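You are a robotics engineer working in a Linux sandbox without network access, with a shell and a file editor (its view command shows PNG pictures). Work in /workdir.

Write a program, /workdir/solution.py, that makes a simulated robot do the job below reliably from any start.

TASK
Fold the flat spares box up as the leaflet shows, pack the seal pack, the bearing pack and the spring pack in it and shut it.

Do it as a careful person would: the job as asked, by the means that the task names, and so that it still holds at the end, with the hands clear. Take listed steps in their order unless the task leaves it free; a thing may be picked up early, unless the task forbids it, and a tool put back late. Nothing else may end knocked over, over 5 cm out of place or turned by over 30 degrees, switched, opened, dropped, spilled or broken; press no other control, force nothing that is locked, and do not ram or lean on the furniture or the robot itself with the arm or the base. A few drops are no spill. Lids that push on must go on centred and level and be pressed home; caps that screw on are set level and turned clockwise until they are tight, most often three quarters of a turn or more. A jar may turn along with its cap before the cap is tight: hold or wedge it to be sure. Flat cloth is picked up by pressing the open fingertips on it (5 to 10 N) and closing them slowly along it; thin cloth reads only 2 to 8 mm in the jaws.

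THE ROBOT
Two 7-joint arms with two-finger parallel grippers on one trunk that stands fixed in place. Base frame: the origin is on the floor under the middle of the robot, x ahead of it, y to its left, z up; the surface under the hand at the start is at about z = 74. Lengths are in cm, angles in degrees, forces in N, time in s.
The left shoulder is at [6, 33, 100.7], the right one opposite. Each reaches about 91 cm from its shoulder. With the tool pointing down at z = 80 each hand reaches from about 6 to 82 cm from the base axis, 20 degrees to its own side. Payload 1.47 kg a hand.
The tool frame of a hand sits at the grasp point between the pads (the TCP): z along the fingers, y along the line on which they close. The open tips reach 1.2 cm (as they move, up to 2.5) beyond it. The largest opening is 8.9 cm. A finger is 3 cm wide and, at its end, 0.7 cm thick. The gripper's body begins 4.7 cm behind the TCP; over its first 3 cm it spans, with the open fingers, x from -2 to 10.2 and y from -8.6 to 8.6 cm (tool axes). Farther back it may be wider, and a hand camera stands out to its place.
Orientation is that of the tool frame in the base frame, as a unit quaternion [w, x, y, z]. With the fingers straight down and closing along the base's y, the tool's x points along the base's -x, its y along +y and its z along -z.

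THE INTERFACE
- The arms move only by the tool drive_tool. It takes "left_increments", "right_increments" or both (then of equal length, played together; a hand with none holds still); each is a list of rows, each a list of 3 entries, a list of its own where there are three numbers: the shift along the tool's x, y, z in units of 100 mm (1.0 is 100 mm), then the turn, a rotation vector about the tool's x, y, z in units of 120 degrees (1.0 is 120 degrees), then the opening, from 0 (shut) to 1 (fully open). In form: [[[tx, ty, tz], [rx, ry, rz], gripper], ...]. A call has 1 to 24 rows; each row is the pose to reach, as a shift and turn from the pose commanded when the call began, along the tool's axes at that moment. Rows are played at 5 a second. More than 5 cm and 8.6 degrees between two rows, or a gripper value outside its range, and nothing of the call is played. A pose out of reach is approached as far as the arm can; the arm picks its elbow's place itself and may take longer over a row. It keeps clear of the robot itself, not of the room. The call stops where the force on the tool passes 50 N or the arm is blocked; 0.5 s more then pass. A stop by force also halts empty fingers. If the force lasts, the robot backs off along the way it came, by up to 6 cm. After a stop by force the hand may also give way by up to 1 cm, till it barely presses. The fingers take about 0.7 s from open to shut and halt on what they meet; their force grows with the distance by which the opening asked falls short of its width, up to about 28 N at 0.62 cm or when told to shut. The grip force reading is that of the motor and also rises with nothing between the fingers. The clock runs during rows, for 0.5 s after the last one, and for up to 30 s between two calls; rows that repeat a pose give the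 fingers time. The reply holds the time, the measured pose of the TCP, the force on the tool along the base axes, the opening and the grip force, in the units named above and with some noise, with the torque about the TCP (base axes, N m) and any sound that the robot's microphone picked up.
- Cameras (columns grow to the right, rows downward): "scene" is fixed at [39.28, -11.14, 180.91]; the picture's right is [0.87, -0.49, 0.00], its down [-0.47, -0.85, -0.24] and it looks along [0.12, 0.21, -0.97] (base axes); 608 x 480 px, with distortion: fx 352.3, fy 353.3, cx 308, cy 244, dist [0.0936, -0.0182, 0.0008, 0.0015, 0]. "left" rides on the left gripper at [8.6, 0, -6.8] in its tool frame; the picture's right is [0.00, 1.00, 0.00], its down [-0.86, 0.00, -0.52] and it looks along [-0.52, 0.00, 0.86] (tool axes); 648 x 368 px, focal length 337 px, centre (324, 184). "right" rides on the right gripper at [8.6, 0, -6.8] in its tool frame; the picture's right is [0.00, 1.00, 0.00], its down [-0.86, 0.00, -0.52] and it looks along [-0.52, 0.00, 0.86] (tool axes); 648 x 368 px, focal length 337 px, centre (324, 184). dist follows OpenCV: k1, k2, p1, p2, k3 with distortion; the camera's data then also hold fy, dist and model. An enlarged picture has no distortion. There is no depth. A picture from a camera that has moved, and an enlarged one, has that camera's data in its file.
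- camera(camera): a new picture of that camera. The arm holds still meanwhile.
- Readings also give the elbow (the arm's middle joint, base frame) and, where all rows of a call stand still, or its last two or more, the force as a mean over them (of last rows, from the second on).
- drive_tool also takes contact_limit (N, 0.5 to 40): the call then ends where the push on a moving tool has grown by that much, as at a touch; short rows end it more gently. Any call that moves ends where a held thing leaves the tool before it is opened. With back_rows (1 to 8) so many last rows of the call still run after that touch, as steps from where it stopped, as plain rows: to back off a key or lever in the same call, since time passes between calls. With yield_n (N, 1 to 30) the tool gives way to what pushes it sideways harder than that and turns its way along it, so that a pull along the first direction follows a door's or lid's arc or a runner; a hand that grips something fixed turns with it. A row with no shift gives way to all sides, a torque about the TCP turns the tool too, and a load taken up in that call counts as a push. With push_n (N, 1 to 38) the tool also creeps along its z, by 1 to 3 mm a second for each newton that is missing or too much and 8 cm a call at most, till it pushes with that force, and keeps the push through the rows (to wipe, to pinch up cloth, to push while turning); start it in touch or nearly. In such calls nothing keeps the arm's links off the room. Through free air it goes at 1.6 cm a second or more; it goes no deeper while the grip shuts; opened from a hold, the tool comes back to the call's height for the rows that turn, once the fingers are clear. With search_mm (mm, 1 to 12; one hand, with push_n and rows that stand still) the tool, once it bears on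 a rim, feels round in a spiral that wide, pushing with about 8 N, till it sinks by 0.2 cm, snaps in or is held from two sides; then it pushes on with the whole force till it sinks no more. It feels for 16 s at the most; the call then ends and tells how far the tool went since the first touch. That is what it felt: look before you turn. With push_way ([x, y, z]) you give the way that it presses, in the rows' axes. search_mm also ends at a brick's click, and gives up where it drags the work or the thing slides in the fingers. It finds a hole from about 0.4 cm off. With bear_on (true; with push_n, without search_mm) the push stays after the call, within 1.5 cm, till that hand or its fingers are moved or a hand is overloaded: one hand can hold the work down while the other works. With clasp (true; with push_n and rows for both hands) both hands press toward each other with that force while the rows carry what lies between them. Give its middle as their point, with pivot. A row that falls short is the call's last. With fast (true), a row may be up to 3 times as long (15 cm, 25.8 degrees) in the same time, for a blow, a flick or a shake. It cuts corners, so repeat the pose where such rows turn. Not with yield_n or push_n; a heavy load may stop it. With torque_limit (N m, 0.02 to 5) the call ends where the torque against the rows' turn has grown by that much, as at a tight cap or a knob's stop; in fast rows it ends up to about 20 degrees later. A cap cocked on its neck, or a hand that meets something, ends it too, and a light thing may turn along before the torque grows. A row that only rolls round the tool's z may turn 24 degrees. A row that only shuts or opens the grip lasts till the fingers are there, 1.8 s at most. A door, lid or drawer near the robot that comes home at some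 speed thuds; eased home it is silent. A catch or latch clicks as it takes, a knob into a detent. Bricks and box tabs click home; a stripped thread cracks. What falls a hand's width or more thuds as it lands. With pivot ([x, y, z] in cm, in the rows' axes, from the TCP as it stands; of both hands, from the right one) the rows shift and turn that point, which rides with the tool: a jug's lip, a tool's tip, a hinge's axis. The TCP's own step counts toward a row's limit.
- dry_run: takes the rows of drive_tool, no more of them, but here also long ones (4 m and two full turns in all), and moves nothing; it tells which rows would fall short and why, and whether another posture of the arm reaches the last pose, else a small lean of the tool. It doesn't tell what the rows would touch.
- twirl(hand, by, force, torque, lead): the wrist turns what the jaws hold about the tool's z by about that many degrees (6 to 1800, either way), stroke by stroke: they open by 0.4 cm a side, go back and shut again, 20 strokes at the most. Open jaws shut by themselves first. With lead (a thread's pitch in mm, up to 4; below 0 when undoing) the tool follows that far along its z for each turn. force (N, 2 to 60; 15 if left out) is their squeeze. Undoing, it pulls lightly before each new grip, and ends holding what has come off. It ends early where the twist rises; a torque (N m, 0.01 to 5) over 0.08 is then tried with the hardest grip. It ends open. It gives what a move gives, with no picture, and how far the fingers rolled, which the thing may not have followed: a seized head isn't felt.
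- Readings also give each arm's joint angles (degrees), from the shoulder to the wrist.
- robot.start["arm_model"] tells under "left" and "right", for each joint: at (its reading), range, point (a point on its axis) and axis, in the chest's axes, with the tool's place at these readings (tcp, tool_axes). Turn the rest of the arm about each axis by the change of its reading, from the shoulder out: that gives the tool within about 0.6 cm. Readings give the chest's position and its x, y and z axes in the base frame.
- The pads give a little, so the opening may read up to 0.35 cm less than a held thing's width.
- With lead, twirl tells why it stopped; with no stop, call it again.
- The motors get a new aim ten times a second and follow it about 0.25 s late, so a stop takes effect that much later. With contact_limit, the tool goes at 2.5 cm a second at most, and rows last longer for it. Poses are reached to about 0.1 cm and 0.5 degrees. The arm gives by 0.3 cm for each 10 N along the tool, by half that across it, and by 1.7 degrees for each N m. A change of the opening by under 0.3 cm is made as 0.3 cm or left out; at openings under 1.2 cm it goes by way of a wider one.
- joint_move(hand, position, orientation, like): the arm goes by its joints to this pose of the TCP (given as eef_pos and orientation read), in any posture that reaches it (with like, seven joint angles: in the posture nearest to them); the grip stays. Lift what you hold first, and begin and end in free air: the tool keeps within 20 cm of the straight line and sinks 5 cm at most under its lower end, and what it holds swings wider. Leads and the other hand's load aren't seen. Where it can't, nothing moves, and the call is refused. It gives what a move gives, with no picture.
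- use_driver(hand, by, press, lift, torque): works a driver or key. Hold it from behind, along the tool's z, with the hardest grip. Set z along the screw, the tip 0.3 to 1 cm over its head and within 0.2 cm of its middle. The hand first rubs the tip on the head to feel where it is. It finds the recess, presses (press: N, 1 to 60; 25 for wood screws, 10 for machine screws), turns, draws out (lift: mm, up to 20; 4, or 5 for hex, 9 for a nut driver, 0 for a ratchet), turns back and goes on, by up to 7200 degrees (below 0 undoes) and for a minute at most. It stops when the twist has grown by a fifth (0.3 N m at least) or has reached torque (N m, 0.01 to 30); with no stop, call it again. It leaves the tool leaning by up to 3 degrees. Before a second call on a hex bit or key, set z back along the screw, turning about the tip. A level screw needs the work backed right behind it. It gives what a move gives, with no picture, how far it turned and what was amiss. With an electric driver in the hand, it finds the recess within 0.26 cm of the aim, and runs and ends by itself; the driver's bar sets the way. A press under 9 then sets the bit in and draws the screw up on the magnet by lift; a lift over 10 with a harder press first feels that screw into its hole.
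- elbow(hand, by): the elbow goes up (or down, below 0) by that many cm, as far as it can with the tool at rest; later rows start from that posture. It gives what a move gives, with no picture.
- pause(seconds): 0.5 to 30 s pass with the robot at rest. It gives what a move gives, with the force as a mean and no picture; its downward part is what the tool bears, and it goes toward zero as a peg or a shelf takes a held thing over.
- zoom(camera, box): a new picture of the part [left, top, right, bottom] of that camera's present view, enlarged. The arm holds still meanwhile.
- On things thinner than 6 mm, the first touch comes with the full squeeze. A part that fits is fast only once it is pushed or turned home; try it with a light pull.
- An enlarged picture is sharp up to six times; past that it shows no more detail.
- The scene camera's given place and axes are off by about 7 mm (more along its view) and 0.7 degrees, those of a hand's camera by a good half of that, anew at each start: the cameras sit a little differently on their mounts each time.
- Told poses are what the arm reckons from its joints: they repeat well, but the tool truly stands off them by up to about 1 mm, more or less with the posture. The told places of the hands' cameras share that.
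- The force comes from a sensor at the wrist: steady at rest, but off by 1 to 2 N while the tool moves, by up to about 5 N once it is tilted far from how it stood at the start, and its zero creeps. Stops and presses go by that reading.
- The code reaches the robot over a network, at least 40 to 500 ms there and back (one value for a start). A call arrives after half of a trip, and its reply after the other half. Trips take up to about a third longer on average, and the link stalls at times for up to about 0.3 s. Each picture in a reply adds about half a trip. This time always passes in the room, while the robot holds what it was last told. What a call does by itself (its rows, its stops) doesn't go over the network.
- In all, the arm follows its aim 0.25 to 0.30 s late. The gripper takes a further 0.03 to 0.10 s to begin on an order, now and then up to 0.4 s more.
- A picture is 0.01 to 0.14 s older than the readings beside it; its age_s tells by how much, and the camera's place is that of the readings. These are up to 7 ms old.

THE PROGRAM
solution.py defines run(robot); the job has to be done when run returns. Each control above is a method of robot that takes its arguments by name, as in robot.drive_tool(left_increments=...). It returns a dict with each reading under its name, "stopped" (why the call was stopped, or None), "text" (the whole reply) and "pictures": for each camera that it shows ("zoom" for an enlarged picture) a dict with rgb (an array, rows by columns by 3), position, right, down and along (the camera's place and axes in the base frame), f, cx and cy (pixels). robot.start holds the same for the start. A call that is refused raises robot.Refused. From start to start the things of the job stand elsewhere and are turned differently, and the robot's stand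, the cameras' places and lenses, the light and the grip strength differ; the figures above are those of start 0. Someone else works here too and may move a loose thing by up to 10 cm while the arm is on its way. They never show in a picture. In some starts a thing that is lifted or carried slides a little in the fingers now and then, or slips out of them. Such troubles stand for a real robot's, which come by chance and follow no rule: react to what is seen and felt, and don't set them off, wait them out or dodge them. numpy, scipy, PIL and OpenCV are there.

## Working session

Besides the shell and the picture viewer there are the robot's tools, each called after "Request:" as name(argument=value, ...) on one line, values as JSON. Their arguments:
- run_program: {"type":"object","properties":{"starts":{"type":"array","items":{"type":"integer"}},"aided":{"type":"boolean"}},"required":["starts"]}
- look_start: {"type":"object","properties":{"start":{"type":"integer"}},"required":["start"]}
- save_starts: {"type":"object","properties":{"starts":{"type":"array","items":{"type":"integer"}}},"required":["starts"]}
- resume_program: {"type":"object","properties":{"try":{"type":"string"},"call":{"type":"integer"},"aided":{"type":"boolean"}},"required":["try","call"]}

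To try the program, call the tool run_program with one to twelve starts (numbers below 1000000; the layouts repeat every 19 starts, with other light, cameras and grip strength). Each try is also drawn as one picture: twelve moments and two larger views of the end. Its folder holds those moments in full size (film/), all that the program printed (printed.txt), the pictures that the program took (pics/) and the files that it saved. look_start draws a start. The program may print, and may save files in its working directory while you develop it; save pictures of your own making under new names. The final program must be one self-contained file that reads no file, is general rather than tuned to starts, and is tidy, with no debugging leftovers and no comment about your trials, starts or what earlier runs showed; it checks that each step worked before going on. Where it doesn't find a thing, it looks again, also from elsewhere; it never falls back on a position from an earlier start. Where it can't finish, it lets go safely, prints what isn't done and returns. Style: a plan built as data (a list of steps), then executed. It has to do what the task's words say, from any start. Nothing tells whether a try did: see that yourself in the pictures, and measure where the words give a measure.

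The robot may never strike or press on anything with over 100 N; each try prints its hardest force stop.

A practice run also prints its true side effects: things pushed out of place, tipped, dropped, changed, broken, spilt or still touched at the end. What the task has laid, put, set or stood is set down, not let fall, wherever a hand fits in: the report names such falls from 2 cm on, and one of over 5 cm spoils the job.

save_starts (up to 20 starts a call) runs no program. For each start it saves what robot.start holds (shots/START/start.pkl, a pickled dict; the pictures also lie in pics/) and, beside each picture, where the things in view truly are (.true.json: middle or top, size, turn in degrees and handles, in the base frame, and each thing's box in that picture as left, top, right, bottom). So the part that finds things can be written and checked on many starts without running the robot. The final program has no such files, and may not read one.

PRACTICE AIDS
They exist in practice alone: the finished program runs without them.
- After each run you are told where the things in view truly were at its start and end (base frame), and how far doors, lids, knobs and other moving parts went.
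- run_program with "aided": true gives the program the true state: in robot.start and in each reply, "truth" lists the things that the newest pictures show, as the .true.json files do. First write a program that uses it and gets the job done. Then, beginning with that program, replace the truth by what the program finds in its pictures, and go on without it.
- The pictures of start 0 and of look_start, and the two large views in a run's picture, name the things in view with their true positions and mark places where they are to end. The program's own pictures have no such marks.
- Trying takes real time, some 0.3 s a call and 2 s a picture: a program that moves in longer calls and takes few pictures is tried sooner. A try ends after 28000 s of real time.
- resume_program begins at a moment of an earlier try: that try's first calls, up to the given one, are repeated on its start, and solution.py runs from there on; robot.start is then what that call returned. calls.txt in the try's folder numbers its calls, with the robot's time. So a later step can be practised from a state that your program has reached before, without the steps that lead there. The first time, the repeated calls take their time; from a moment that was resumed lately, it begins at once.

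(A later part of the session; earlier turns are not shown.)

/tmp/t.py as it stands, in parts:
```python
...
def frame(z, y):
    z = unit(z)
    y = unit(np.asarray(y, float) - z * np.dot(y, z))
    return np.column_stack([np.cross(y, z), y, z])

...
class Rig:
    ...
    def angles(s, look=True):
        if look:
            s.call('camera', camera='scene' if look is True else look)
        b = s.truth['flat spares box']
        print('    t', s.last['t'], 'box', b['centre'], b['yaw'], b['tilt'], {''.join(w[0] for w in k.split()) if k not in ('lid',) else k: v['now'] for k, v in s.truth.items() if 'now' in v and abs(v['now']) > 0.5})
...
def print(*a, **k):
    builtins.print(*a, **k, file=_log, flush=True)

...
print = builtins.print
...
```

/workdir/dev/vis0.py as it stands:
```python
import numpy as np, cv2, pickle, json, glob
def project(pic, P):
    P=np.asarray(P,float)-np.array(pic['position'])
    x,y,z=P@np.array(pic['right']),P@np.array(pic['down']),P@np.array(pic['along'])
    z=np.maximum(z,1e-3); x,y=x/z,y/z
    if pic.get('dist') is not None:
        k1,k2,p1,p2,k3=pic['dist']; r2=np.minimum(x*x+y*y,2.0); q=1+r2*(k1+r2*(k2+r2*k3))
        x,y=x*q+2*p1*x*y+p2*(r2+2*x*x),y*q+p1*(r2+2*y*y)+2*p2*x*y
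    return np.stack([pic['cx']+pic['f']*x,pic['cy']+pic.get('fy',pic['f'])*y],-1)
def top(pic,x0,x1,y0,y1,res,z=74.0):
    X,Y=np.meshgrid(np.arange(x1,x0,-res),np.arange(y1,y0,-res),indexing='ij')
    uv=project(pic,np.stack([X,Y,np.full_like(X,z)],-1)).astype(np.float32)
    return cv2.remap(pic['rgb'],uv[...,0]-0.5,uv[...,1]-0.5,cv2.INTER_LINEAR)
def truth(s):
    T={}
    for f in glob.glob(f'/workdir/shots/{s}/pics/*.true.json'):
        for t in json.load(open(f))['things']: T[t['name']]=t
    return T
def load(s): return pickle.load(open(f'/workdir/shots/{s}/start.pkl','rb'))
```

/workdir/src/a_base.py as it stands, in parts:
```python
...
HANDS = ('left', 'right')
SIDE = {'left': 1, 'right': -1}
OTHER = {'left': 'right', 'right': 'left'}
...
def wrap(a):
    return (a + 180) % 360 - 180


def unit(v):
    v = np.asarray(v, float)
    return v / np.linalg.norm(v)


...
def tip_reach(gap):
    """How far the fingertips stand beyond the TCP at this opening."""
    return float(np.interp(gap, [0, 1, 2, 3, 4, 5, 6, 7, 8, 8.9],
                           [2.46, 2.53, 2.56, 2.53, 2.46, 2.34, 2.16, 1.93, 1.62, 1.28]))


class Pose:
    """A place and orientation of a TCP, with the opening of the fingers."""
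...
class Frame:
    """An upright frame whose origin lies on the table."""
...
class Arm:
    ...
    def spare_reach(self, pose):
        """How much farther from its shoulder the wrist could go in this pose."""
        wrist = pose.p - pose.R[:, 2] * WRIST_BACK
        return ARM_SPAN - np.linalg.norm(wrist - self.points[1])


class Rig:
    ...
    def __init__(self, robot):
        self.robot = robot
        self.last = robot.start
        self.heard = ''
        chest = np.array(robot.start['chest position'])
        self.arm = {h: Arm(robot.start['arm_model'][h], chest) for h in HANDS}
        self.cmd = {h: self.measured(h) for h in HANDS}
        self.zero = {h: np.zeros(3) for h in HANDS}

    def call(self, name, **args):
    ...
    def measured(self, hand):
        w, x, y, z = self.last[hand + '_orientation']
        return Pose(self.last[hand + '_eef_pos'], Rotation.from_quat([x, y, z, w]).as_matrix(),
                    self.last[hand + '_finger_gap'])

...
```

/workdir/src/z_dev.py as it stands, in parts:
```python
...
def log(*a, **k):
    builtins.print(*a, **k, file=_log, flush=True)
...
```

```bash
cd /workdir; for d in $(ls -d runs/* | tail -4); do echo $d; cat $d/log.txt; done
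```

```text
runs/051_start13
start [(array([ 44.27,  13.54, 101.16]), array([ 0.,  0., -1.])), (array([ 42.01, -19.43, 105.98]), array([ 0.,  0., -1.]))]
[2.4, -7.3, -3.5, 104.2, -0.2, 83.2, 89.0]
[2.2, -7.4, -3.2, 104.3, -0.4, 83.1, 88.9]
F [ 0.19 -0.13 -0.25] [0.08 0.18 0.02] ['left_mean force', 'right_mean force']
  box [59.3, -1.1, 74.1] 61.0 0
  want right 29.0 [ -5.18 -10.35   0.  ]
  z 0.2300025626703075 [-1.44 -1.    4.08]
  z 0.1800639609837873 [-0.54  0.14  7.22] 8.96
  box [56.7, -6.1, 74.2] 63.0 0
  want right 27.0 [-2.53 -5.26  0.  ]
  z 0.23000256179582834 [-1.6  -0.74  3.83]
  z 0.21002046919225847 [1.35 0.21 6.86] 8.93
  box [55.5, -8.0, 74.2] 67.0 0
  want right 23.0 [-1.24 -3.17  0.  ]
  z 0.23000256236507255 [-1.11 -1.07  3.86]
  z 0.2100102404812958 [1.06 0.64 4.98] 8.93
  box [55.0, -9.1, 74.2] 69.0 0
  want right 21.0 [-0.7  -1.98  0.  ]
  z 0.23001280697981485 [-0.9  -1.09  3.87]
  z 0.19006394539063365 [-1.56  0.19  6.66] 8.96
runs/051_start14
start [(array([ 45.4 ,  20.36, 102.14]), array([ 0.,  0., -1.])), (array([ 39.43, -24.26, 104.71]), array([ 0.,  0., -1.]))]
[2.7, -7.4, -3.6, 104.4, -0.5, 83.0, 89.0]
[5.1, -7.2, -5.8, 104.2, -0.9, 83.1, 89.6]
F [0.09 0.09 0.  ] [-0.04  0.34 -0.2 ] ['left_mean force', 'right_mean force']
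  box [63.3, 0.6, 74.1] -13.0 0
  want right 103.0 [-12.47 -13.52   0.  ]
  z 0.22001280300870008 [-0.9  -0.56  2.53]
  z 0.17000255765208294 [1.62 0.04 5.15] 8.88
  box [56.0, -7.2, 74.2] -7.0 0
  want right 97.0 [-4.87 -5.78  0.  ]
  z 0.19000511658212815 [-1.11 -0.56  3.17]
  z 0.18001278842646684 [0.15 1.33 5.5 ] 8.92
  box [53.4, -9.6, 74.2] -4.0 0
  want right 94.0 [-2.11 -3.39  0.  ]
  z 0.17000511952900865 [-1.1 -0.9  3.8]
  z 0.1900127962379088 [0.51 0.22 5.9 ] 8.92
  box [52.6, -10.8, 74.2] 0.0 0
  want right 90.0 [-1.1 -2.2  0. ]
  z 0.2700051215262107 [-1.43 -0.48  4.22]
  z 0.25004095918082214 [ 1.13 -0.44  6.54] 8.92
runs/051_start3
start [(array([44.65, 12.2 , 97.77]), array([ 0.,  0., -1.])), (array([ 41.24, -20.95, 104.67]), array([ 0.,  0., -1.]))]
[3.1, -7.6, -4.2, 104.6, -0.4, 82.8, 88.9]
[-1.0, -7.2, -0.1, 104.2, -0.2, 83.1, 89.0]
F [ 0.   -0.37 -0.04] [-0.16  0.19  0.  ] ['left_mean force', 'right_mean force']
  box [60.0, -3.1, 74.1] -12.0 0
  want right 102.0 [-9.12 -9.83  0.  ]
  z 0.20002046041938115 [-0.97 -0.51  2.7 ]
  z 0.19002046751481316 [1.63 1.01 7.71] 8.93
  box [53.3, -9.7, 74.1] -11.0 0
  want right 101.0 [-2.37 -3.24  0.  ]
  z 0.20000000000000284 [-1.14 -0.79  3.63]
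  z 0.20006399091329286 [0.23 0.59 6.4 ] 8.93
  box [51.9, -11.0, 74.2] -9.0 0
  want right 99.0 [-0.87 -1.96  0.  ]
  z 0.20001022921840672 [-1.1  -1.01  3.63]
  z 0.2100230543167214 [1.13 0.02 4.56] 8.93
  box [51.3, -11.7, 74.1] -7.0 0
  want right 97.0 [-0.17 -1.28  0.  ]
  z 0.20000512404287463 [-1.01 -0.73  3.27]
  z 0.20000511597883985 [-0.18 -0.78  7.26] 8.93
runs/051_start8
start [(array([ 37.99,   9.53, 106.33]), array([ 0.,  0., -1.])), (array([ 40.62, -34.72, 102.57]), array([-0., -0., -1.]))]
[3.3, -7.2, -4.2, 104.1, -0.7, 83.2, 89.1]
[-2.9, -7.1, 1.4, 103.9, 0.2, 83.4, 88.5]
F [ 0.32  0.12 -0.16] [ 0.05 -0.06 -0.21] ['left_mean force', 'right_mean force']
  box [58.6, -14.8, 74.1] -88.0 0
  want right 120.0 [-10.1   4.7   0. ]
  z 0.18001024272456334 [-1.5  -0.51  3.55]
  z 0.2000127942042269 [0.58 0.88 6.32] 8.93
  box [51.5, -11.0, 74.2] -84.0 0
  want right 120.0 [-2.98  0.69  0.  ]
  z 0.20000256068883004 [-1.42 -0.77  4.24]
  z 0.2400051163827186 [-0.1   0.5   6.38] 8.93
  box [49.4, -10.5, 74.1] -81.0 0
  want right 120.0 [-0.86  0.03  0.  ]
  z 0.21000512137251803 [-1.46 -0.77  4.15]
  z 0.24001279091844197 [0.36 1.09 6.  ] 8.93
  box [48.9, -10.8, 74.2] -78.0 0
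  want right 120.0 [-0.33  0.18  0.  ]
  z 0.1800051213725169 [-1.21 -0.54  3.7 ]
  z 0.150002557531991 [-0.09  0.21  6.92] 8.93
   [41] STOP left hand out of reach, approached as far as the arm can: row 6 (row 6: the arm is stretched; short by 0.5 cm and 2.0 degrees)
```

```bash
cd /workdir/src; cat > vz.py <<'E'
import numpy as np, cv2, pickle, sys
sys.path.insert(0,'/workdir/dev')
from vis0 import project, top
def data(run):
    D=pickle.load(open(f'/workdir/runs/{run}/data.pkl','rb'))
    for d in D: d['pic']['rgb']=cv2.imdecode(d['png'],1)
    return D
def mont(ims,cols,sc=1.0,out='/tmp/m.png'):
    ims=[cv2.resize(i,None,fx=sc,fy=sc,interpolation=cv2.INTER_AREA) if sc!=1 else i for i in ims]
    ims=[np.dstack([i]*3) if i.ndim==2 else i for i in ims]
    H=max(i.shape[0] for i in ims); W=max(i.shape[1] for i in ims)
    o=np.zeros((-(-len(ims)//cols)*H,cols*W,3),np.uint8)
    for k,i in enumerate(ims): o[(k//cols)*H:(k//cols)*H+i.shape[0],(k%cols)*W:(k%cols)*W+i.shape[1]]=i
    cv2.imwrite(out,o[...,::-1])
E
python3 - <<'E'
from vz import *
ims=[]
for r in ('051_start3','051_start8','051_start14','051_start13'):
    D=data(r); ims+=[d['pic']['rgb'] for d in D[:4]]
mont(ims,4,0.6)
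E
```

```text
(no output)
```

View /tmp/m.png

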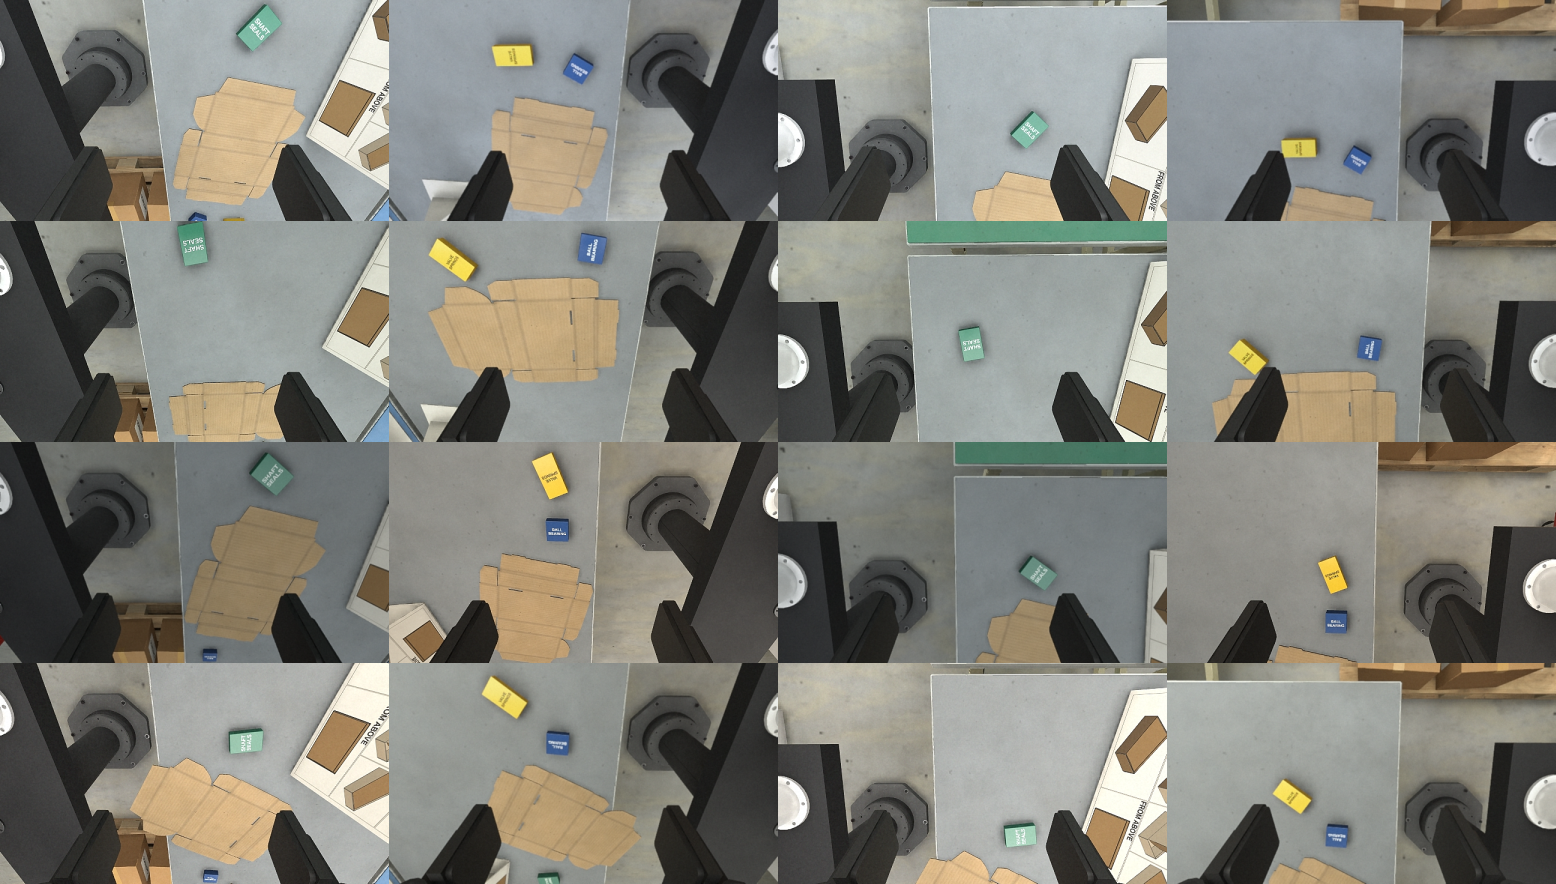

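```bash
cd /workdir/src; python3 - <<'E'
from vz import *
import math
D=data('051_start13')
print([(d['tag'],d['hand']) for d in D])
def rect(d,c,yaw,res=0.03):
    X,Y=np.meshgrid(np.arange(-17,17,res),np.arange(29,-19,-res))
    a=math.radians(yaw); P=np.stack([c[0]+X*math.cos(a)-Y*math.sin(a),c[1]+X*math.sin(a)+Y*math.cos(a),np.full_like(X,74.28)],-1)
    uv=project(d['pic'],P).astype(np.float32)-0.5
    return cv2.remap(d['pic']['rgb'],uv[...,0],uv[...,1],cv2.INTER_CUBIC)
d=D[-5]; b=[t for t in d['truth'] if t['name']=='flat spares box'][0]; print(b)
im=rect(d,b['centre'],b['yaw'])
im=np.ascontiguousarray(np.rot90(im[:,:600]))
cv2.imwrite('/tmp/m.png',im[...,::-1])
mont([d['pic']['rgb'] for d in D[-6:]],3,0.6,'/tmp/n.png')
E
```

```text
[('shallow', 'left'), ('shallow', 'right'), ('steep', 'left'), ('steep', 'right'), ('drag', 'right'), ('drag', 'right'), ('drag', 'right'), ('drag', 'right'), ('cal', 'left'), ('cal', 'right'), ('cal', 'left'), ('cal', 'right'), ('cal', 'left'), ('cal', 'right')]
{'name': 'flat spares box', 'centre': [54.7, -9.9, 74.2], 'size': [20.3, 12.8, 0.3], 'yaw': 70.0, 'tilt': 0, 'foot_top_z': [74.0, 74.3]}
```

View /tmp/m.png

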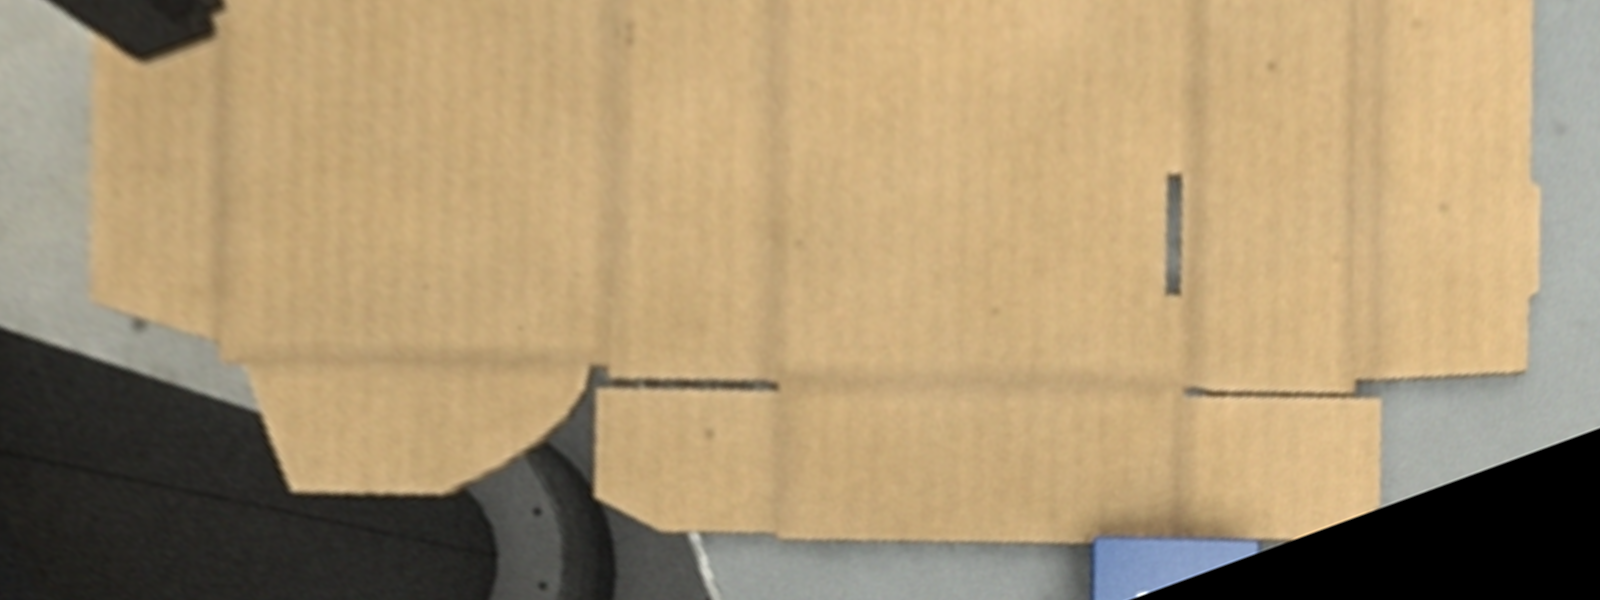

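View /tmp/n.png

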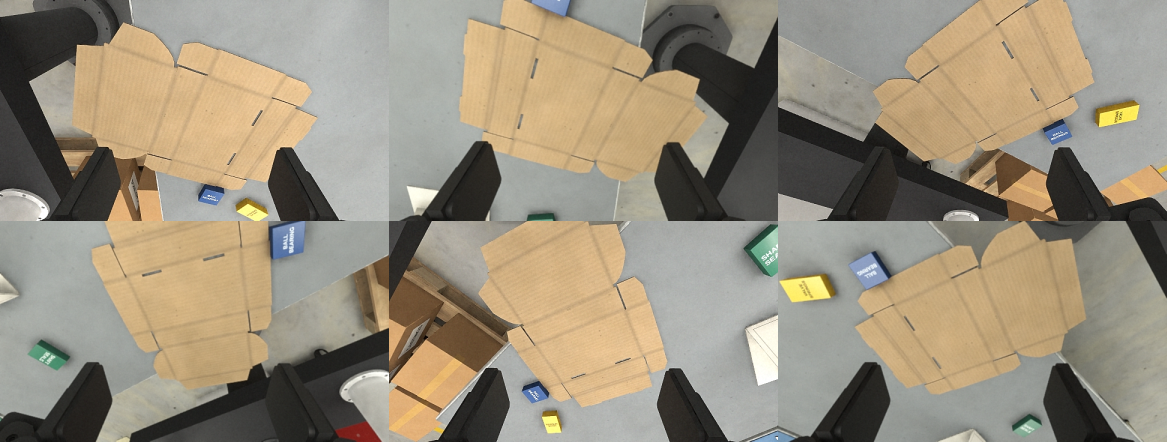

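```bash
cd /workdir/src; python3 - <<'E'
s=open('a_base.py').read()
s=s.replace('''        wrist = pose.p - pose.R[:, 2] * WRIST_BACK
        return ARM_SPAN - np.linalg.norm(wrist - self.points[1])''','''        z = pose.R[:, 2]
        out = pose.p - z * 24.7 - self.points[1]
        return 63.0 - math.hypot(out @ z, np.linalg.norm(out - z * (out @ z)) - 7.6)''')
open('a_base.py','w').write(s)
E
cat > b_model.py <<'E'


# ---------------------------------------------------------------- the box

CARD = 0.28
Panel = namedtuple('Panel', 'parent hinge outward outline')


def box_panels():
    """Each panel of the flat box: what it hangs on, a point of its crease, the way it lies from there, its outline."""
    def both(half):
        return half + [(-x, y) for x, y in half[::-1]]

    panels = {
        'base': Panel(None, (0, 0), (0, 1), both([(10.15, -6.43), (10.15, 6.4)])),
        'front wall': Panel('base', (0, -6.43), (0, -1), both([(10.25, -11.22), (10.25, -6.43)])),
        'wall top': Panel('front wall', (0, -11.22), (0, -1), both([(9.9, -11.86), (9.9, -11.22)])),
        'inner wall': Panel('wall top', (0, -11.86), (0, -1),
                            both([(3.4, -16.45), (3.5, -16.75), (6.5, -16.75), (6.6, -16.45), (9.7, -16.45),
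                                  (9.9, -11.86)])),
        'back wall': Panel('base', (0, 6.4), (0, 1), both([(10.2, 6.4), (10.2, 11.2)])),
        'lid': Panel('back wall', (0, 11.2), (0, 1), both([(9.7, 11.2), (9.7, 23.01)])),
        'flap': Panel('lid', (0, 23.01), (0, 1), both([(9.15, 23.01), (8.1, 26.9)])),
    }
    wing = [(9.7, 11.75), (10.5, 12.0), (11.35, 12.7), (12.6, 14.2), (13.55, 16.2), (13.55, 20.8), (9.7, 22.3)]
    ear = [(10.45, 6.06), (14.7, 6.06), (14.7, 9.8), (13.7, 11.65), (10.45, 11.65)]
    side = [(10.15, -6.06), (14.95, -6.06), (14.95, 6.06), (10.15, 6.06)]
    for hand, s in SIDE.items():
        panels[f'{hand} side'] = Panel('base', (s * 10.15, 0), (s, 0), [(s * x, y) for x, y in side])
        panels[f'{hand} wing'] = Panel('lid', (s * 9.7, 17), (s, 0), [(s * x, y) for x, y in wing])
        for end, t in (('front', -1), ('back', 1)):
            panels[f'{hand} {end} ear'] = Panel(f'{hand} side', (s * 12, t * 6.06), (0, t),
                                                [(s * x, t * y) for x, y in ear])
    return panels


class Solid:
    """A thing made of hinged slabs, with sample points along their rims."""

    def __init__(self, panels, thickness):
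        self.panels, self.thickness = panels, thickness
        self.hinges = [name for name, panel in panels.items() if panel.parent]
        self.corners, self.rims = {}, {}
        for name, panel in panels.items():
            outline = np.array(panel.outline, float)
            low, high = (np.c_[outline, np.full(len(outline), z)] for z in (0, thickness))
            self.corners[name] = np.vstack([low, high])
            edges = [edge for face in (low, high) for edge in zip(face, np.roll(face, -1, 0))] + list(zip(low, high))
            rim = []
            for a, b in edges:
                n = int(np.linalg.norm(b - a) / 0.6)
                rim += [np.r_[a + (b - a) * (k + 0.5) / n, unit(b - a)] for k in range(n)]
            self.rims[name] = np.array(rim)
        self.owner = np.concatenate([[name] * len(rim) for name, rim in self.rims.items()])
        self.swings = {hinge: np.array([hinge in self.chain(name) for name in self.owner]) for hinge in self.hinges}

    def chain(self, name):
        return [name] + self.chain(self.panels[name].parent) if name else []

    def placed(self, frame, angles):
        """For each panel its turn and shift into the base frame, and a point and the axis of its crease."""
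        out = {None: (frame.R, frame.origin)}
        for name, panel in self.panels.items():
            R, t = out[panel.parent][:2]
            point, axis = np.array([*panel.hinge, CARD / 2]), np.array([panel.outward[1], -panel.outward[0], 0.0])
            T = cv2.Rodrigues(axis * math.radians(angles.get(name, 0.0)))[0]
            out[name] = (R @ T, t + R @ (point - T @ point), t + R @ point, R @ axis)
        del out[None]
        return out

    def slabs(self, placed):
        return [self.corners[name] @ R.T + t for name, (R, t, _, _) in placed.items()]

    def rim(self, placed):
        points = np.vstack([self.rims[name][:, :3] @ R.T + t for name, (R, t, _, _) in placed.items()])
        tangents = np.vstack([self.rims[name][:, 3:] @ R.T for name, (R, _, _, _) in placed.items()])
        return points, tangents


BOX = Solid(box_panels(), CARD)
Pack = namedtuple('Pack', 'width length colour slot')
PACK_HEIGHT = 1.8
PACKS = {'seal pack': Pack(4.6, 7.0, 'green', 5.7),
         'bearing pack': Pack(4.8, 4.8, 'blue', 0.3),
         'spring pack': Pack(4.0, 7.5, 'yellow', -5.9)}


def pack_solid(pack):
    x, y = pack.width / 2, pack.length / 2
    return Solid({'pack': Panel(None, (0, 0), (0, 1), [(-x, -y), (x, -y), (x, y), (-x, y)])}, PACK_HEIGHT)


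PACK_SOLIDS = {name: pack_solid(pack) for name, pack in PACKS.items()}
E
python3 - <<'E'
from vz import *
import math
def world(d,name):
    t=[t for t in d['truth'] if t['name']==name]; return t[0] if t else None
for r in ('051_start3','051_start8','051_start14','051_start13'):
  for d in data(r)[:2]:
    im=d['pic']['rgb'].astype(float); mx=im.max(2); mn=im.min(2); g=(mx>60)&(mx<245)&((mx-mn)<0.25*mx)
    wb=np.median(im[g]/im[g].mean(1,keepdims=True),0)
    hsv=cv2.cvtColor((im/wb/255).astype(np.float32),cv2.COLOR_RGB2HSV)
    out=f"{r[4:]} {d['hand'][0]} wb {wb.round(2)} V{np.median(mx[g]):.0f}"
    for n in ('flat spares box','seal pack','bearing pack','spring pack'):
        t=world(d,n)
        if not t: continue
        c=np.array(t['centre']); P=c+np.c_[np.random.uniform(-1.3,1.3,(300,2)),np.full(300,t['size'][2]/2)]
        uv=project(d['pic'],P).astype(int); ok=(uv>=0).all(1)&(uv<[648,368]).all(1)
        if ok.sum()>50: m=np.median(hsv[uv[ok,1],uv[ok,0]],0); out+=f" | {n[:4]} H{m[0]:.0f} S{m[1]:.2f} V{m[2]:.2f}"
    print(out)
E
```

```text
start3 l wb [0.97 1.01 1.02] V172 | flat H32 S0.36 V0.87 | seal H155 S0.25 V0.73
start3 r wb [0.96 1.   1.04] V161 | flat H32 S0.36 V0.82 | bear H222 S0.34 V0.67 | spri H49 S0.62 V0.97
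start8 l wb [0.97 1.02 1.01] V161 | flat H33 S0.37 V0.82 | seal H154 S0.27 V0.63
start8 r wb [0.98 1.02 1.  ] V153 | flat H33 S0.38 V0.80 | bear H220 S0.41 V0.64 | spri H48 S0.64 V0.97
start14 l wb [0.97 1.02 1.02] V114 | flat H33 S0.38 V0.59 | seal H152 S0.16 V0.53 | bear H221 S0.36 V0.46
start14 r wb [1.03 1.01 0.96] V145 | flat H33 S0.37 V0.75 | bear H219 S0.60 V0.58 | spri H47 S0.58 V0.97
start13 l wb [1.   1.01 0.99] V168 | flat H33 S0.37 V0.86 | seal H153 S0.16 V0.78 | bear H220 S0.48 V0.66
start13 r wb [1.   1.02 0.98] V147 | flat H33 S0.38 V0.75 | seal H148 S0.18 V0.64 | bear H220 S0.43 V0.59 | spri H48 S0.58 V0.95
```

```bash
cd /workdir/src; cat > c_eyes.py <<'E'


# ---------------------------------------------------------------- seeing

TINTS = {'card': (30, 12, 0.34), 'yellow': (53, 12, 0.5), 'green': (153, 30, 0.25), 'blue': (220, 25, 0.4)}
MAP_CORNER, MAP_CELL, MAP_SHAPE = np.array([15.0, -75.0]), 0.5, (180, 300)
Fit = namedtuple('Fit', 'frame angles share count shares')


def hand_blocks(pose):
    """The corners of blocks that enclose a gripper, its camera and its wrist."""
    half = pose.gap / 2
    spans = [((-2.3, 4.1), (-5.3, 5.3), (7.0, 30)), ((-5.6, 0), (-2.1, 2.1), (10.4, 15.3)),
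             ((3, 12), (-2.2, 2.2), (9.0, 14))]
    for s in (1, -1):
        spans += [((-1.7, 1.7), (s * (half - 0.2), s * (half + 1.5)), (-0.2, 5.5)),
                  ((-1.7, 1.7), (s * half, s * min(half + 5.3, 8.9)), (4.3, 9))]
    blocks = [np.array([(x, y, tip_reach(pose.gap) - up) for x in xs for y in ys for up in ups])
              for xs, ys, ups in spans]
    return [block @ pose.R.T + pose.p for block in blocks]


class View:
    """One picture of a hand camera."""

    def __init__(self, picture, hand, hands, eyes):
        self.hand, self.eyes = hand, eyes
        self.position = np.array(picture['position'], float)
        self.axes = np.array([picture['right'], picture['down'], picture['along']], float)
        self.f, self.centre = picture['f'], np.array([picture['cx'], picture['cy']]) - 0.5
        rgb = np.asarray(picture['rgb'], np.float32) / 255
        self.shape = rgb.shape[:2]
        own = hand_blocks(hands[hand])
        self.clear = 1.0 - self.draw(own[3:] + hand_blocks(hands[OTHER[hand]])).astype(np.float32)
        if hand not in eyes.white:
            high, low = rgb.max(2), rgb.min(2)
            grey = rgb[(high > 0.25) & (high < 0.96) & (high - low < 0.25 * high)]
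            eyes.white[hand] = np.median(grey / grey.mean(1, keepdims=True), 0) if len(grey) else np.float32(1)
        self.hsv = cv2.cvtColor(cv2.GaussianBlur(rgb / eyes.white[hand], (0, 0), 0.7), cv2.COLOR_RGB2HSV)
        self.light = np.log(self.hsv[..., 2] + 0.05)
        self.tints = {}

    def tint(self, colour):
        """How much each pixel has this colour, from 0 to 1."""
        if colour not in self.tints:
            middle, width, full = TINTS[colour]
            hue, saturation, value = self.hsv.transpose(2, 0, 1)
            near = np.clip((width - np.abs(wrap(hue - middle))) / 4, 0, 1)
            self.tints[colour] = near * np.clip(saturation * value / (value + 0.04) / full, 0, 1)
        return self.tints[colour]

    def camera(self):
        """The camera's place and axes, with the error of its mount taken out."""
        mount = self.eyes.mount[self.hand]
        axes = cv2.Rodrigues(mount[3:])[0] @ self.axes
        return self.position - mount[:3] @ axes, axes

    def to_camera(self, points):
        position, axes = self.camera()
        return (points - position) @ axes.T

    def project(self, points):
        p = self.to_camera(points)
        return self.centre + self.f * p[..., :2] / np.maximum(p[..., 2:], 0.5)

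    def draw(self, blocks, scale=1.0):
        """The silhouette of convex blocks."""
        mask = np.zeros([round(n * scale) for n in self.shape], np.uint8)
        for block in blocks:
            if self.to_camera(block)[:, 2].max() > 1:
                pixels = np.clip((self.project(block) + 0.5) * scale - 0.5, -20000, 20000)
                cv2.fillConvexPoly(mask, cv2.convexHull(np.int32(pixels * 8)), 1, shift=3)
        return mask

    def at(self, image, pixels):
        pixels = np.float32(pixels)
        return cv2.remap(image, pixels[..., 0], pixels[..., 1], cv2.INTER_LINEAR)

    def from_above(self, image, level):
        """An image laid onto the map of a level plane, and where the plane is seen."""
        cells = np.stack(np.indices(MAP_SHAPE), -1) * MAP_CELL + MAP_CORNER
        pixels = self.project(np.dstack([cells, np.full(MAP_SHAPE, level)]))
        return self.at(image, pixels), self.at(self.clear, pixels) > 0.99

    def edges(self, solid, placed, colour, reach):
        """Where the outline of a colour lies near the silhouette of a solid.

        Gives the rim samples on the silhouette, their outward normals in the picture and how many pixels
        outward the edge was found (nan where there is none).
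        """
        points, tangents = solid.rim(placed)
        pixels = self.project(points)
        along = self.project(points + 0.05 * tangents) - pixels
        normals = along[:, ::-1] * [1, -1] / (np.linalg.norm(along, axis=1, keepdims=True) + 1e-9)
        mask = self.draw(solid.slabs(placed), 2)
        inside = self.at(mask, 2 * (pixels[:, None] + normals[:, None] * np.c_[[-4, -1, 1, 4]]) + 0.5) > 0
        flip = inside[:, 2] & ~inside[:, :2].any(1)
        keep = np.flatnonzero(flip | (inside[:, 1] & ~inside[:, 2:].any(1)))
        normals[flip] *= -1
        if not len(keep):
            return keep, normals[keep], np.zeros(0)
        offsets = np.arange(-reach - 2.0, reach + 2.1, 0.5)
        lines = pixels[keep, None] + normals[keep, None] * offsets[:, None]
        clear, tint = self.at(self.clear, lines), self.at(self.tint(colour), lines)
        fall = np.clip(tint[:, :-1] - tint[:, 1:], 0, None) * (np.minimum(clear[:, :-1], clear[:, 1:]) > 0.99)
        middles = offsets[1:] - 0.25
        strength = ndimage.uniform_filter1d(fall, 7, axis=1) * 7
        where = ndimage.uniform_filter1d(fall * middles, 7, axis=1) * 7 / (strength + 1e-6)
        best = np.argmax(strength * (1 - 0.5 * np.abs(middles) / (reach + 2)), 1)
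        rows = np.arange(len(keep))
        found = np.where(strength[rows, best] > 0.4, where[rows, best], np.nan)
        shown = clear[:, np.abs(offsets) <= 3].min(1) > 0.99
        return keep[shown], normals[keep[shown]], found[shown]


class Eyes:
    """Finds things by fitting their silhouettes to pictures of the hand cameras."""

    def __init__(self, rig, table):
        self.rig, self.table = rig, table
        self.mount = {h: np.zeros(6) for h in HANDS}
        self.white = {}

    def view(self, hand):
        picture = self.rig.call('camera', camera=hand)['pictures'][hand]
        return View(picture, hand, {h: self.rig.measured(h) for h in HANDS}, self)

    def search(self, views, solid, colour, guess, angles, yaws, allowed=None):
        """The frame, at one of these yaws, in which a solid best covers the pixels of its colour."""
        level = guess.origin[2] + solid.thickness / 2
        maps = []
        for view in views:
            tint, seen = view.from_above(view.tint(colour), level)
            maps.append(np.float32((2 * tint - 1) * seen))
        half = int(np.abs(np.vstack(list(solid.corners.values()))[:, :2]).max() * 1.3 / MAP_CELL) + 8
        maps = [np.pad(m, half) for m in maps]
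        best = -np.inf, guess
        for yaw in yaws:
            slabs = solid.slabs(solid.placed(Frame(*guess.origin, yaw), angles))
            score = np.zeros(MAP_SHAPE, np.float32)
            for view, colours in zip(views, maps):
                eye = view.camera()[0]
                shape = np.zeros((2 * half + 1,) * 2, np.uint8)
                for slab in slabs:
                    cast = eye + (slab - eye) * (eye[2] - level) / np.maximum(eye[2] - slab[:, 2:], 3)
                    cells = (cast - guess.origin)[:, 1::-1] / MAP_CELL + half
                    cv2.fillConvexPoly(shape, cv2.convexHull(np.int32(cells * 8)), 1, shift=3)
                template = 2 * np.float32(shape) - cv2.dilate(shape, np.ones((7, 7), np.uint8))
                score += cv2.matchTemplate(colours, template, cv2.TM_CCORR)
            if allowed is not None:
                score[~allowed] = -np.inf
            cell = np.unravel_index(np.argmax(score), MAP_SHAPE)
            if score[cell] > best[0]:
                best = score[cell], Frame(*(MAP_CORNER + np.array(cell) * MAP_CELL), guess.origin[2], yaw)
        return best[1]

    @staticmethod
    def overlap(views, solid, colour, frame, angles):
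        slabs = solid.slabs(solid.placed(frame, angles))
        total = 0.0
        for view in views:
            mask = view.draw(slabs, 0.5)
            total += float((((2 * view.tint(colour) - 1) * view.clear)[::2, ::2] * mask).sum())
        return total

    def fit(self, views, solid, colour, frame, angles, loose, calibrate=False):
        """Refine a frame and the angles of the creases in `loose`, which tells how far each may be off."""
        angles, hinges = dict(angles), list(loose)
        n = 3 + len(hinges)
        spread = np.r_[5, 5, 0.3, np.radians([loose[name] for name in hinges])]
        moved = np.zeros(n)
        if calibrate:
            spread = np.r_[spread, np.tile([0.4] * 3 + [0.008] * 3, 2)]
            moved = np.r_[moved, self.mount['left'], self.mount['right']]
        for reach in (24, 16, 10, 7, 5, 4, 4):
            placed = solid.placed(frame, angles)
            points = solid.rim(placed)[0]
            H, b, owners, misses = np.diag(spread ** -2.0), -moved / spread ** 2, [], []
            for view in views:
                keep, normals, found = view.edges(solid, placed, colour, reach)
                P, p = points[keep], view.to_camera(points[keep])
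                slope = view.f / p[:, 2:] * np.c_[normals, -(normals * p[:, :2]).sum(1) / p[:, 2]]
                pull = slope @ view.camera()[1]
                J = np.zeros((len(keep), len(spread)))
                J[:, :2], J[:, 2] = pull[:, :2], np.cross(P - frame.origin, pull)[:, 2]
                for k, name in enumerate(hinges):
                    _, _, pivot, axis = placed[name]
                    J[:, 3 + k] = np.cross(P - pivot, pull) @ axis * solid.swings[name][keep]
                if calibrate:
                    k = n + 6 * HANDS.index(view.hand)
                    J[:, k:k + 6] = np.c_[slope, np.cross(p, slope)]
                miss = np.nan_to_num(found, nan=99)
                weight = np.clip(1 - (miss / (0.8 * reach)) ** 2, 0, 1) ** 2 / (0.5 * reach) ** 2
                H, b = H + J.T @ (J * weight[:, None]), b + J.T @ (weight * miss)
                owners += list(solid.owner[keep])
                misses += list(np.abs(miss) * np.maximum(p[:, 2], 25) / view.f)
            step = np.linalg.solve(H, b)
            moved = moved + step
            frame = Frame(*(frame.origin + [step[0], step[1], 0]), frame.yaw + math.degrees(step[2]))
            for k, name in enumerate(hinges):
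                angles[name] = angles.get(name, 0.0) + math.degrees(step[3 + k])
            if calibrate:
                self.mount = {'left': moved[n:n + 6], 'right': moved[n + 6:]}
        owners, hits = np.array(owners), np.array(misses) < (0.2 if self.mount['left'].any() else 0.5)
        shares = {name: hits[owners == name].mean() for name in solid.panels if (owners == name).sum() > 5}
        return Fit(frame, angles, hits.mean() if len(hits) else 0.0, int(hits.sum()), shares)

    def table_sides(self, views, things):
        """The near, right and left edges of the table: the first long lines from its middle outward."""
        sides = []
        for axis, first, way, span in ((0, 62, -1, (-42, 42)), (1, -25, -1, (48, 85)), (1, 25, 1, (48, 85))):
            across, along = first + way * np.arange(0, 45, 0.2), np.arange(*span, 0.5)
            grid = np.stack(np.meshgrid(across, along, indexing='ij'), -1)[..., ::1 - 2 * axis]
            points = np.dstack([grid, np.full(grid.shape[:2], self.table)])
            lines, counts = np.zeros(len(across)), np.zeros(len(across))
            for view in views:
                pixels = view.project(points)
                free = view.clear * (1 - cv2.dilate(view.draw(things), np.ones((13, 13), np.uint8)))
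                seen = ndimage.minimum_filter1d(view.at(free, pixels), 9, axis=0) > 0.99
                light = ndimage.uniform_filter1d(view.at(view.light, pixels), 5, axis=1)
                contrast = ndimage.maximum_filter1d(light, 5, axis=0) - ndimage.minimum_filter1d(light, 5, axis=0)
                lines += (ndimage.maximum_filter1d(contrast > 0.07, 3, axis=0) & seen).sum(1)
                counts += seen.sum(1)
            edge = (lines > 0.6 * counts) | (counts < 15)
            sides.append(across[np.argmax(edge)] + 0.5 * way if edge.any() else across[-1])
        return sides

    def bare_table(self, views, sides):
        """The cells of the map that show nothing but the grey table top."""
        x, y = np.indices(MAP_SHAPE) * MAP_CELL + MAP_CORNER[:, None, None]
        within = (x > sides[0]) & (y > sides[1]) & (y < sides[2])
        bare = np.zeros(MAP_SHAPE, bool)
        for view in views:
            light, seen = view.from_above(view.light, self.table)
            grey = seen & within & (view.from_above(view.hsv[..., 1].copy(), self.table)[0] < 0.14)
            if grey.any():
                usual = np.median(light[grey])
                bare |= grey & (light < usual + 0.22) & (light > usual - 0.5)
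        return ndimage.binary_closing(bare, iterations=1)
E
cat > off.py <<'E'
import sys; sys.path.insert(0,'/workdir/src')
for f in ('a_base.py','b_model.py','c_eyes.py'): exec(open('/workdir/src/'+f).read())
from vz import data, mont
import time
np.set_printoptions(precision=2, suppress=True, linewidth=200)
def mkview(d,eyes): return View(d['pic'],d['hand'],{h:Pose(*d['pose'][h]) for h in HANDS},eyes)
def tname(n):
    n=n.replace('flat spares box ','').replace('lid wing','wing').replace('lid flap','flap')
    return n.replace('left','@').replace('right','left').replace('@','right')
def tr(ds):
    T={}
    for d in ds:
        for t in d['truth'] or []: T[tname(t['name'])]=t
    return T
def overlay(v,d,solid,colour,fit):
    im=d['pic']['rgb'].copy(); pl=solid.placed(fit.frame,fit.angles)
    im[(v.clear<0.5)]=im[(v.clear<0.5)]//2+np.uint8([0,0,70])
    keep,n,found=v.edges(solid,pl,colour,4); P=v.project(solid.rim(pl)[0])[keep]
    for p,f in zip(P,found): cv2.circle(im,tuple(np.int32(p*8).tolist()),10,(0,255,0) if abs(f)<1.5 else (255,0,0),-1,shift=3)
    return im
E
python3 - <<'E'
from off import *
ims=[];maps=[]
for r in ('051_start3','051_start8','051_start14','051_start13'):
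    D=data(r); eyes=Eyes(None,74.0); V=[mkview(d,eyes) for d in D[:4]]; T=tr(D[:4]); t0=time.time()
    f=eyes.search(V,BOX,'card',Frame(55,0,74,0),{},range(0,360,6)); t1=time.time()
    F=eyes.fit(V,BOX,'card',f,{},{}); b=T['flat spares box']
    print(r,'search',f.origin[:2],f.yaw,'fit',F.frame.origin[:2]-b['centre'][:2],round(wrap(F.frame.yaw-b['yaw']),1),round(F.share,2),F.count,round(t1-t0,2),round(time.time()-t1,2))
    things=BOX.slabs(BOX.placed(F.frame,{}))
    sides=eyes.table_sides(V,things); print('  sides',np.array(sides))
    x,y=np.indices(MAP_SHAPE)*MAP_CELL+MAP_CORNER[:,None,None]; within=(x>sides[0])&(y>sides[1])&(y<sides[2])
    for n,p in PACKS.items():
        f=eyes.search(V,PACK_SOLIDS[n],p.colour,Frame(55,0,74,0),{},range(0,180,15),within)
        G=eyes.fit(V,PACK_SOLIDS[n],p.colour,f,{},{}); print('  ',n,G.frame.origin[:2]-T[n]['centre'][:2],round(wrap(2*(G.frame.yaw-T[n]['yaw']))/2,1),round(G.share,2),G.count)
    maps.append(np.uint8(eyes.bare_table(V,sides)[::-1,::-1]*255))
    C=[d for d in D if d['tag']=='cal']; V=[mkview(d,eyes) for d in C]; b=tr(C)['flat spares box']
    f=eyes.search(V,BOX,'card',Frame(55,0,74,0),{},range(0,360,6))
    F=eyes.fit(V,BOX,'card',f,{},{}); F=eyes.fit(V,BOX,'card',F.frame,{},{},calibrate=True)
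    print('  cal',F.frame.origin[:2]-b['centre'][:2],round(wrap(F.frame.yaw-b['yaw']),1),round(F.share,2),F.count,[(m[:3],np.degrees(m[3:])) for m in eyes.mount.values()])
    ims.append(overlay(V[0],C[0],BOX,'card',F))
mont(ims,2); mont(maps,4,out='/tmp/n.png')
E
```

```text
051_start3 search [60.  -2.5] 348 fit [-0.02  0.73] 0.5 0.86 501 0.27 0.04
  sides [ 41.3 -58.5  61.5]
   seal pack [-0.19  0.71] 0.5 1.0 101
   bearing pack [0.03 0.06] -89.7 0.97 99
   spring pack [0.14 0.23] 0.4 0.96 79
  cal [0.05 0.06] -0.2 0.88 1278 [(array([-0.06, -0.23, -0.89]), array([ 0.34, -0.2 , -0.5 ])), (array([ 0.25, -0.04,  0.21]), array([ 0.  , -0.37, -0.06]))]
051_start8 search [ 58.5 -15. ] 270 fit [-0.43 -0.56] -0.5 0.79 355 0.27 0.04
  sides [ 36.5 -25.5  56.1]
   seal pack [0.16 0.29] -0.1 1.0 108
   bearing pack [20.9 14.7] -21.0 0.0 0
   spring pack [-4.6 63. ] 88.0 0.0 0
  cal [-0.08 -0.01] -0.1 0.93 1398 [(array([ 0.02,  0.1 , -0.4 ]), array([ 0.45,  0.32, -0.49])), (array([ 0.38, -0.4 , -0.29]), array([ 0.01, -0.2 ,  0.36]))]
051_start14 search [64.  1.] 348 fit [0.08 0.38] 0.1 0.77 425 0.27 0.04
  sides [ 46.7 -62.5  55.9]
   seal pack [0.19 0.21] -0.5 1.0 116
   bearing pack [0.84 0.51] -0.2 0.74 92
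   spring pack [0.85 0.54] -0.0 0.99 93
  cal [0.02 0.05] -0.1 0.89 1322 [(array([-0.01,  0.27, -0.28]), array([0.53, 0.16, 0.29])), (array([-0.5 ,  0.25, -0.22]), array([-0.3 , -0.36,  0.33]))]
051_start13 search [59.5 -1. ] 60 fit [0.34 0.5 ] -0.4 0.65 372 0.27 0.04
  sides [ 41.9 -59.1  61.1]
   seal pack [0.23 0.33] 0.6 0.84 95
   bearing pack [ 0.48 -0.49] 89.6 0.92 119
   spring pack [ 0.57 -0.37] -0.4 0.99 96
  cal [0.13 0.15] -0.4 0.86 1320 [(array([ 0.21, -0.  , -0.01]), array([0.25, 0.01, 0.02])), (array([-0.5 , -0.79, -0.39]), array([-0.25,  0.21,  0.33]))]
```

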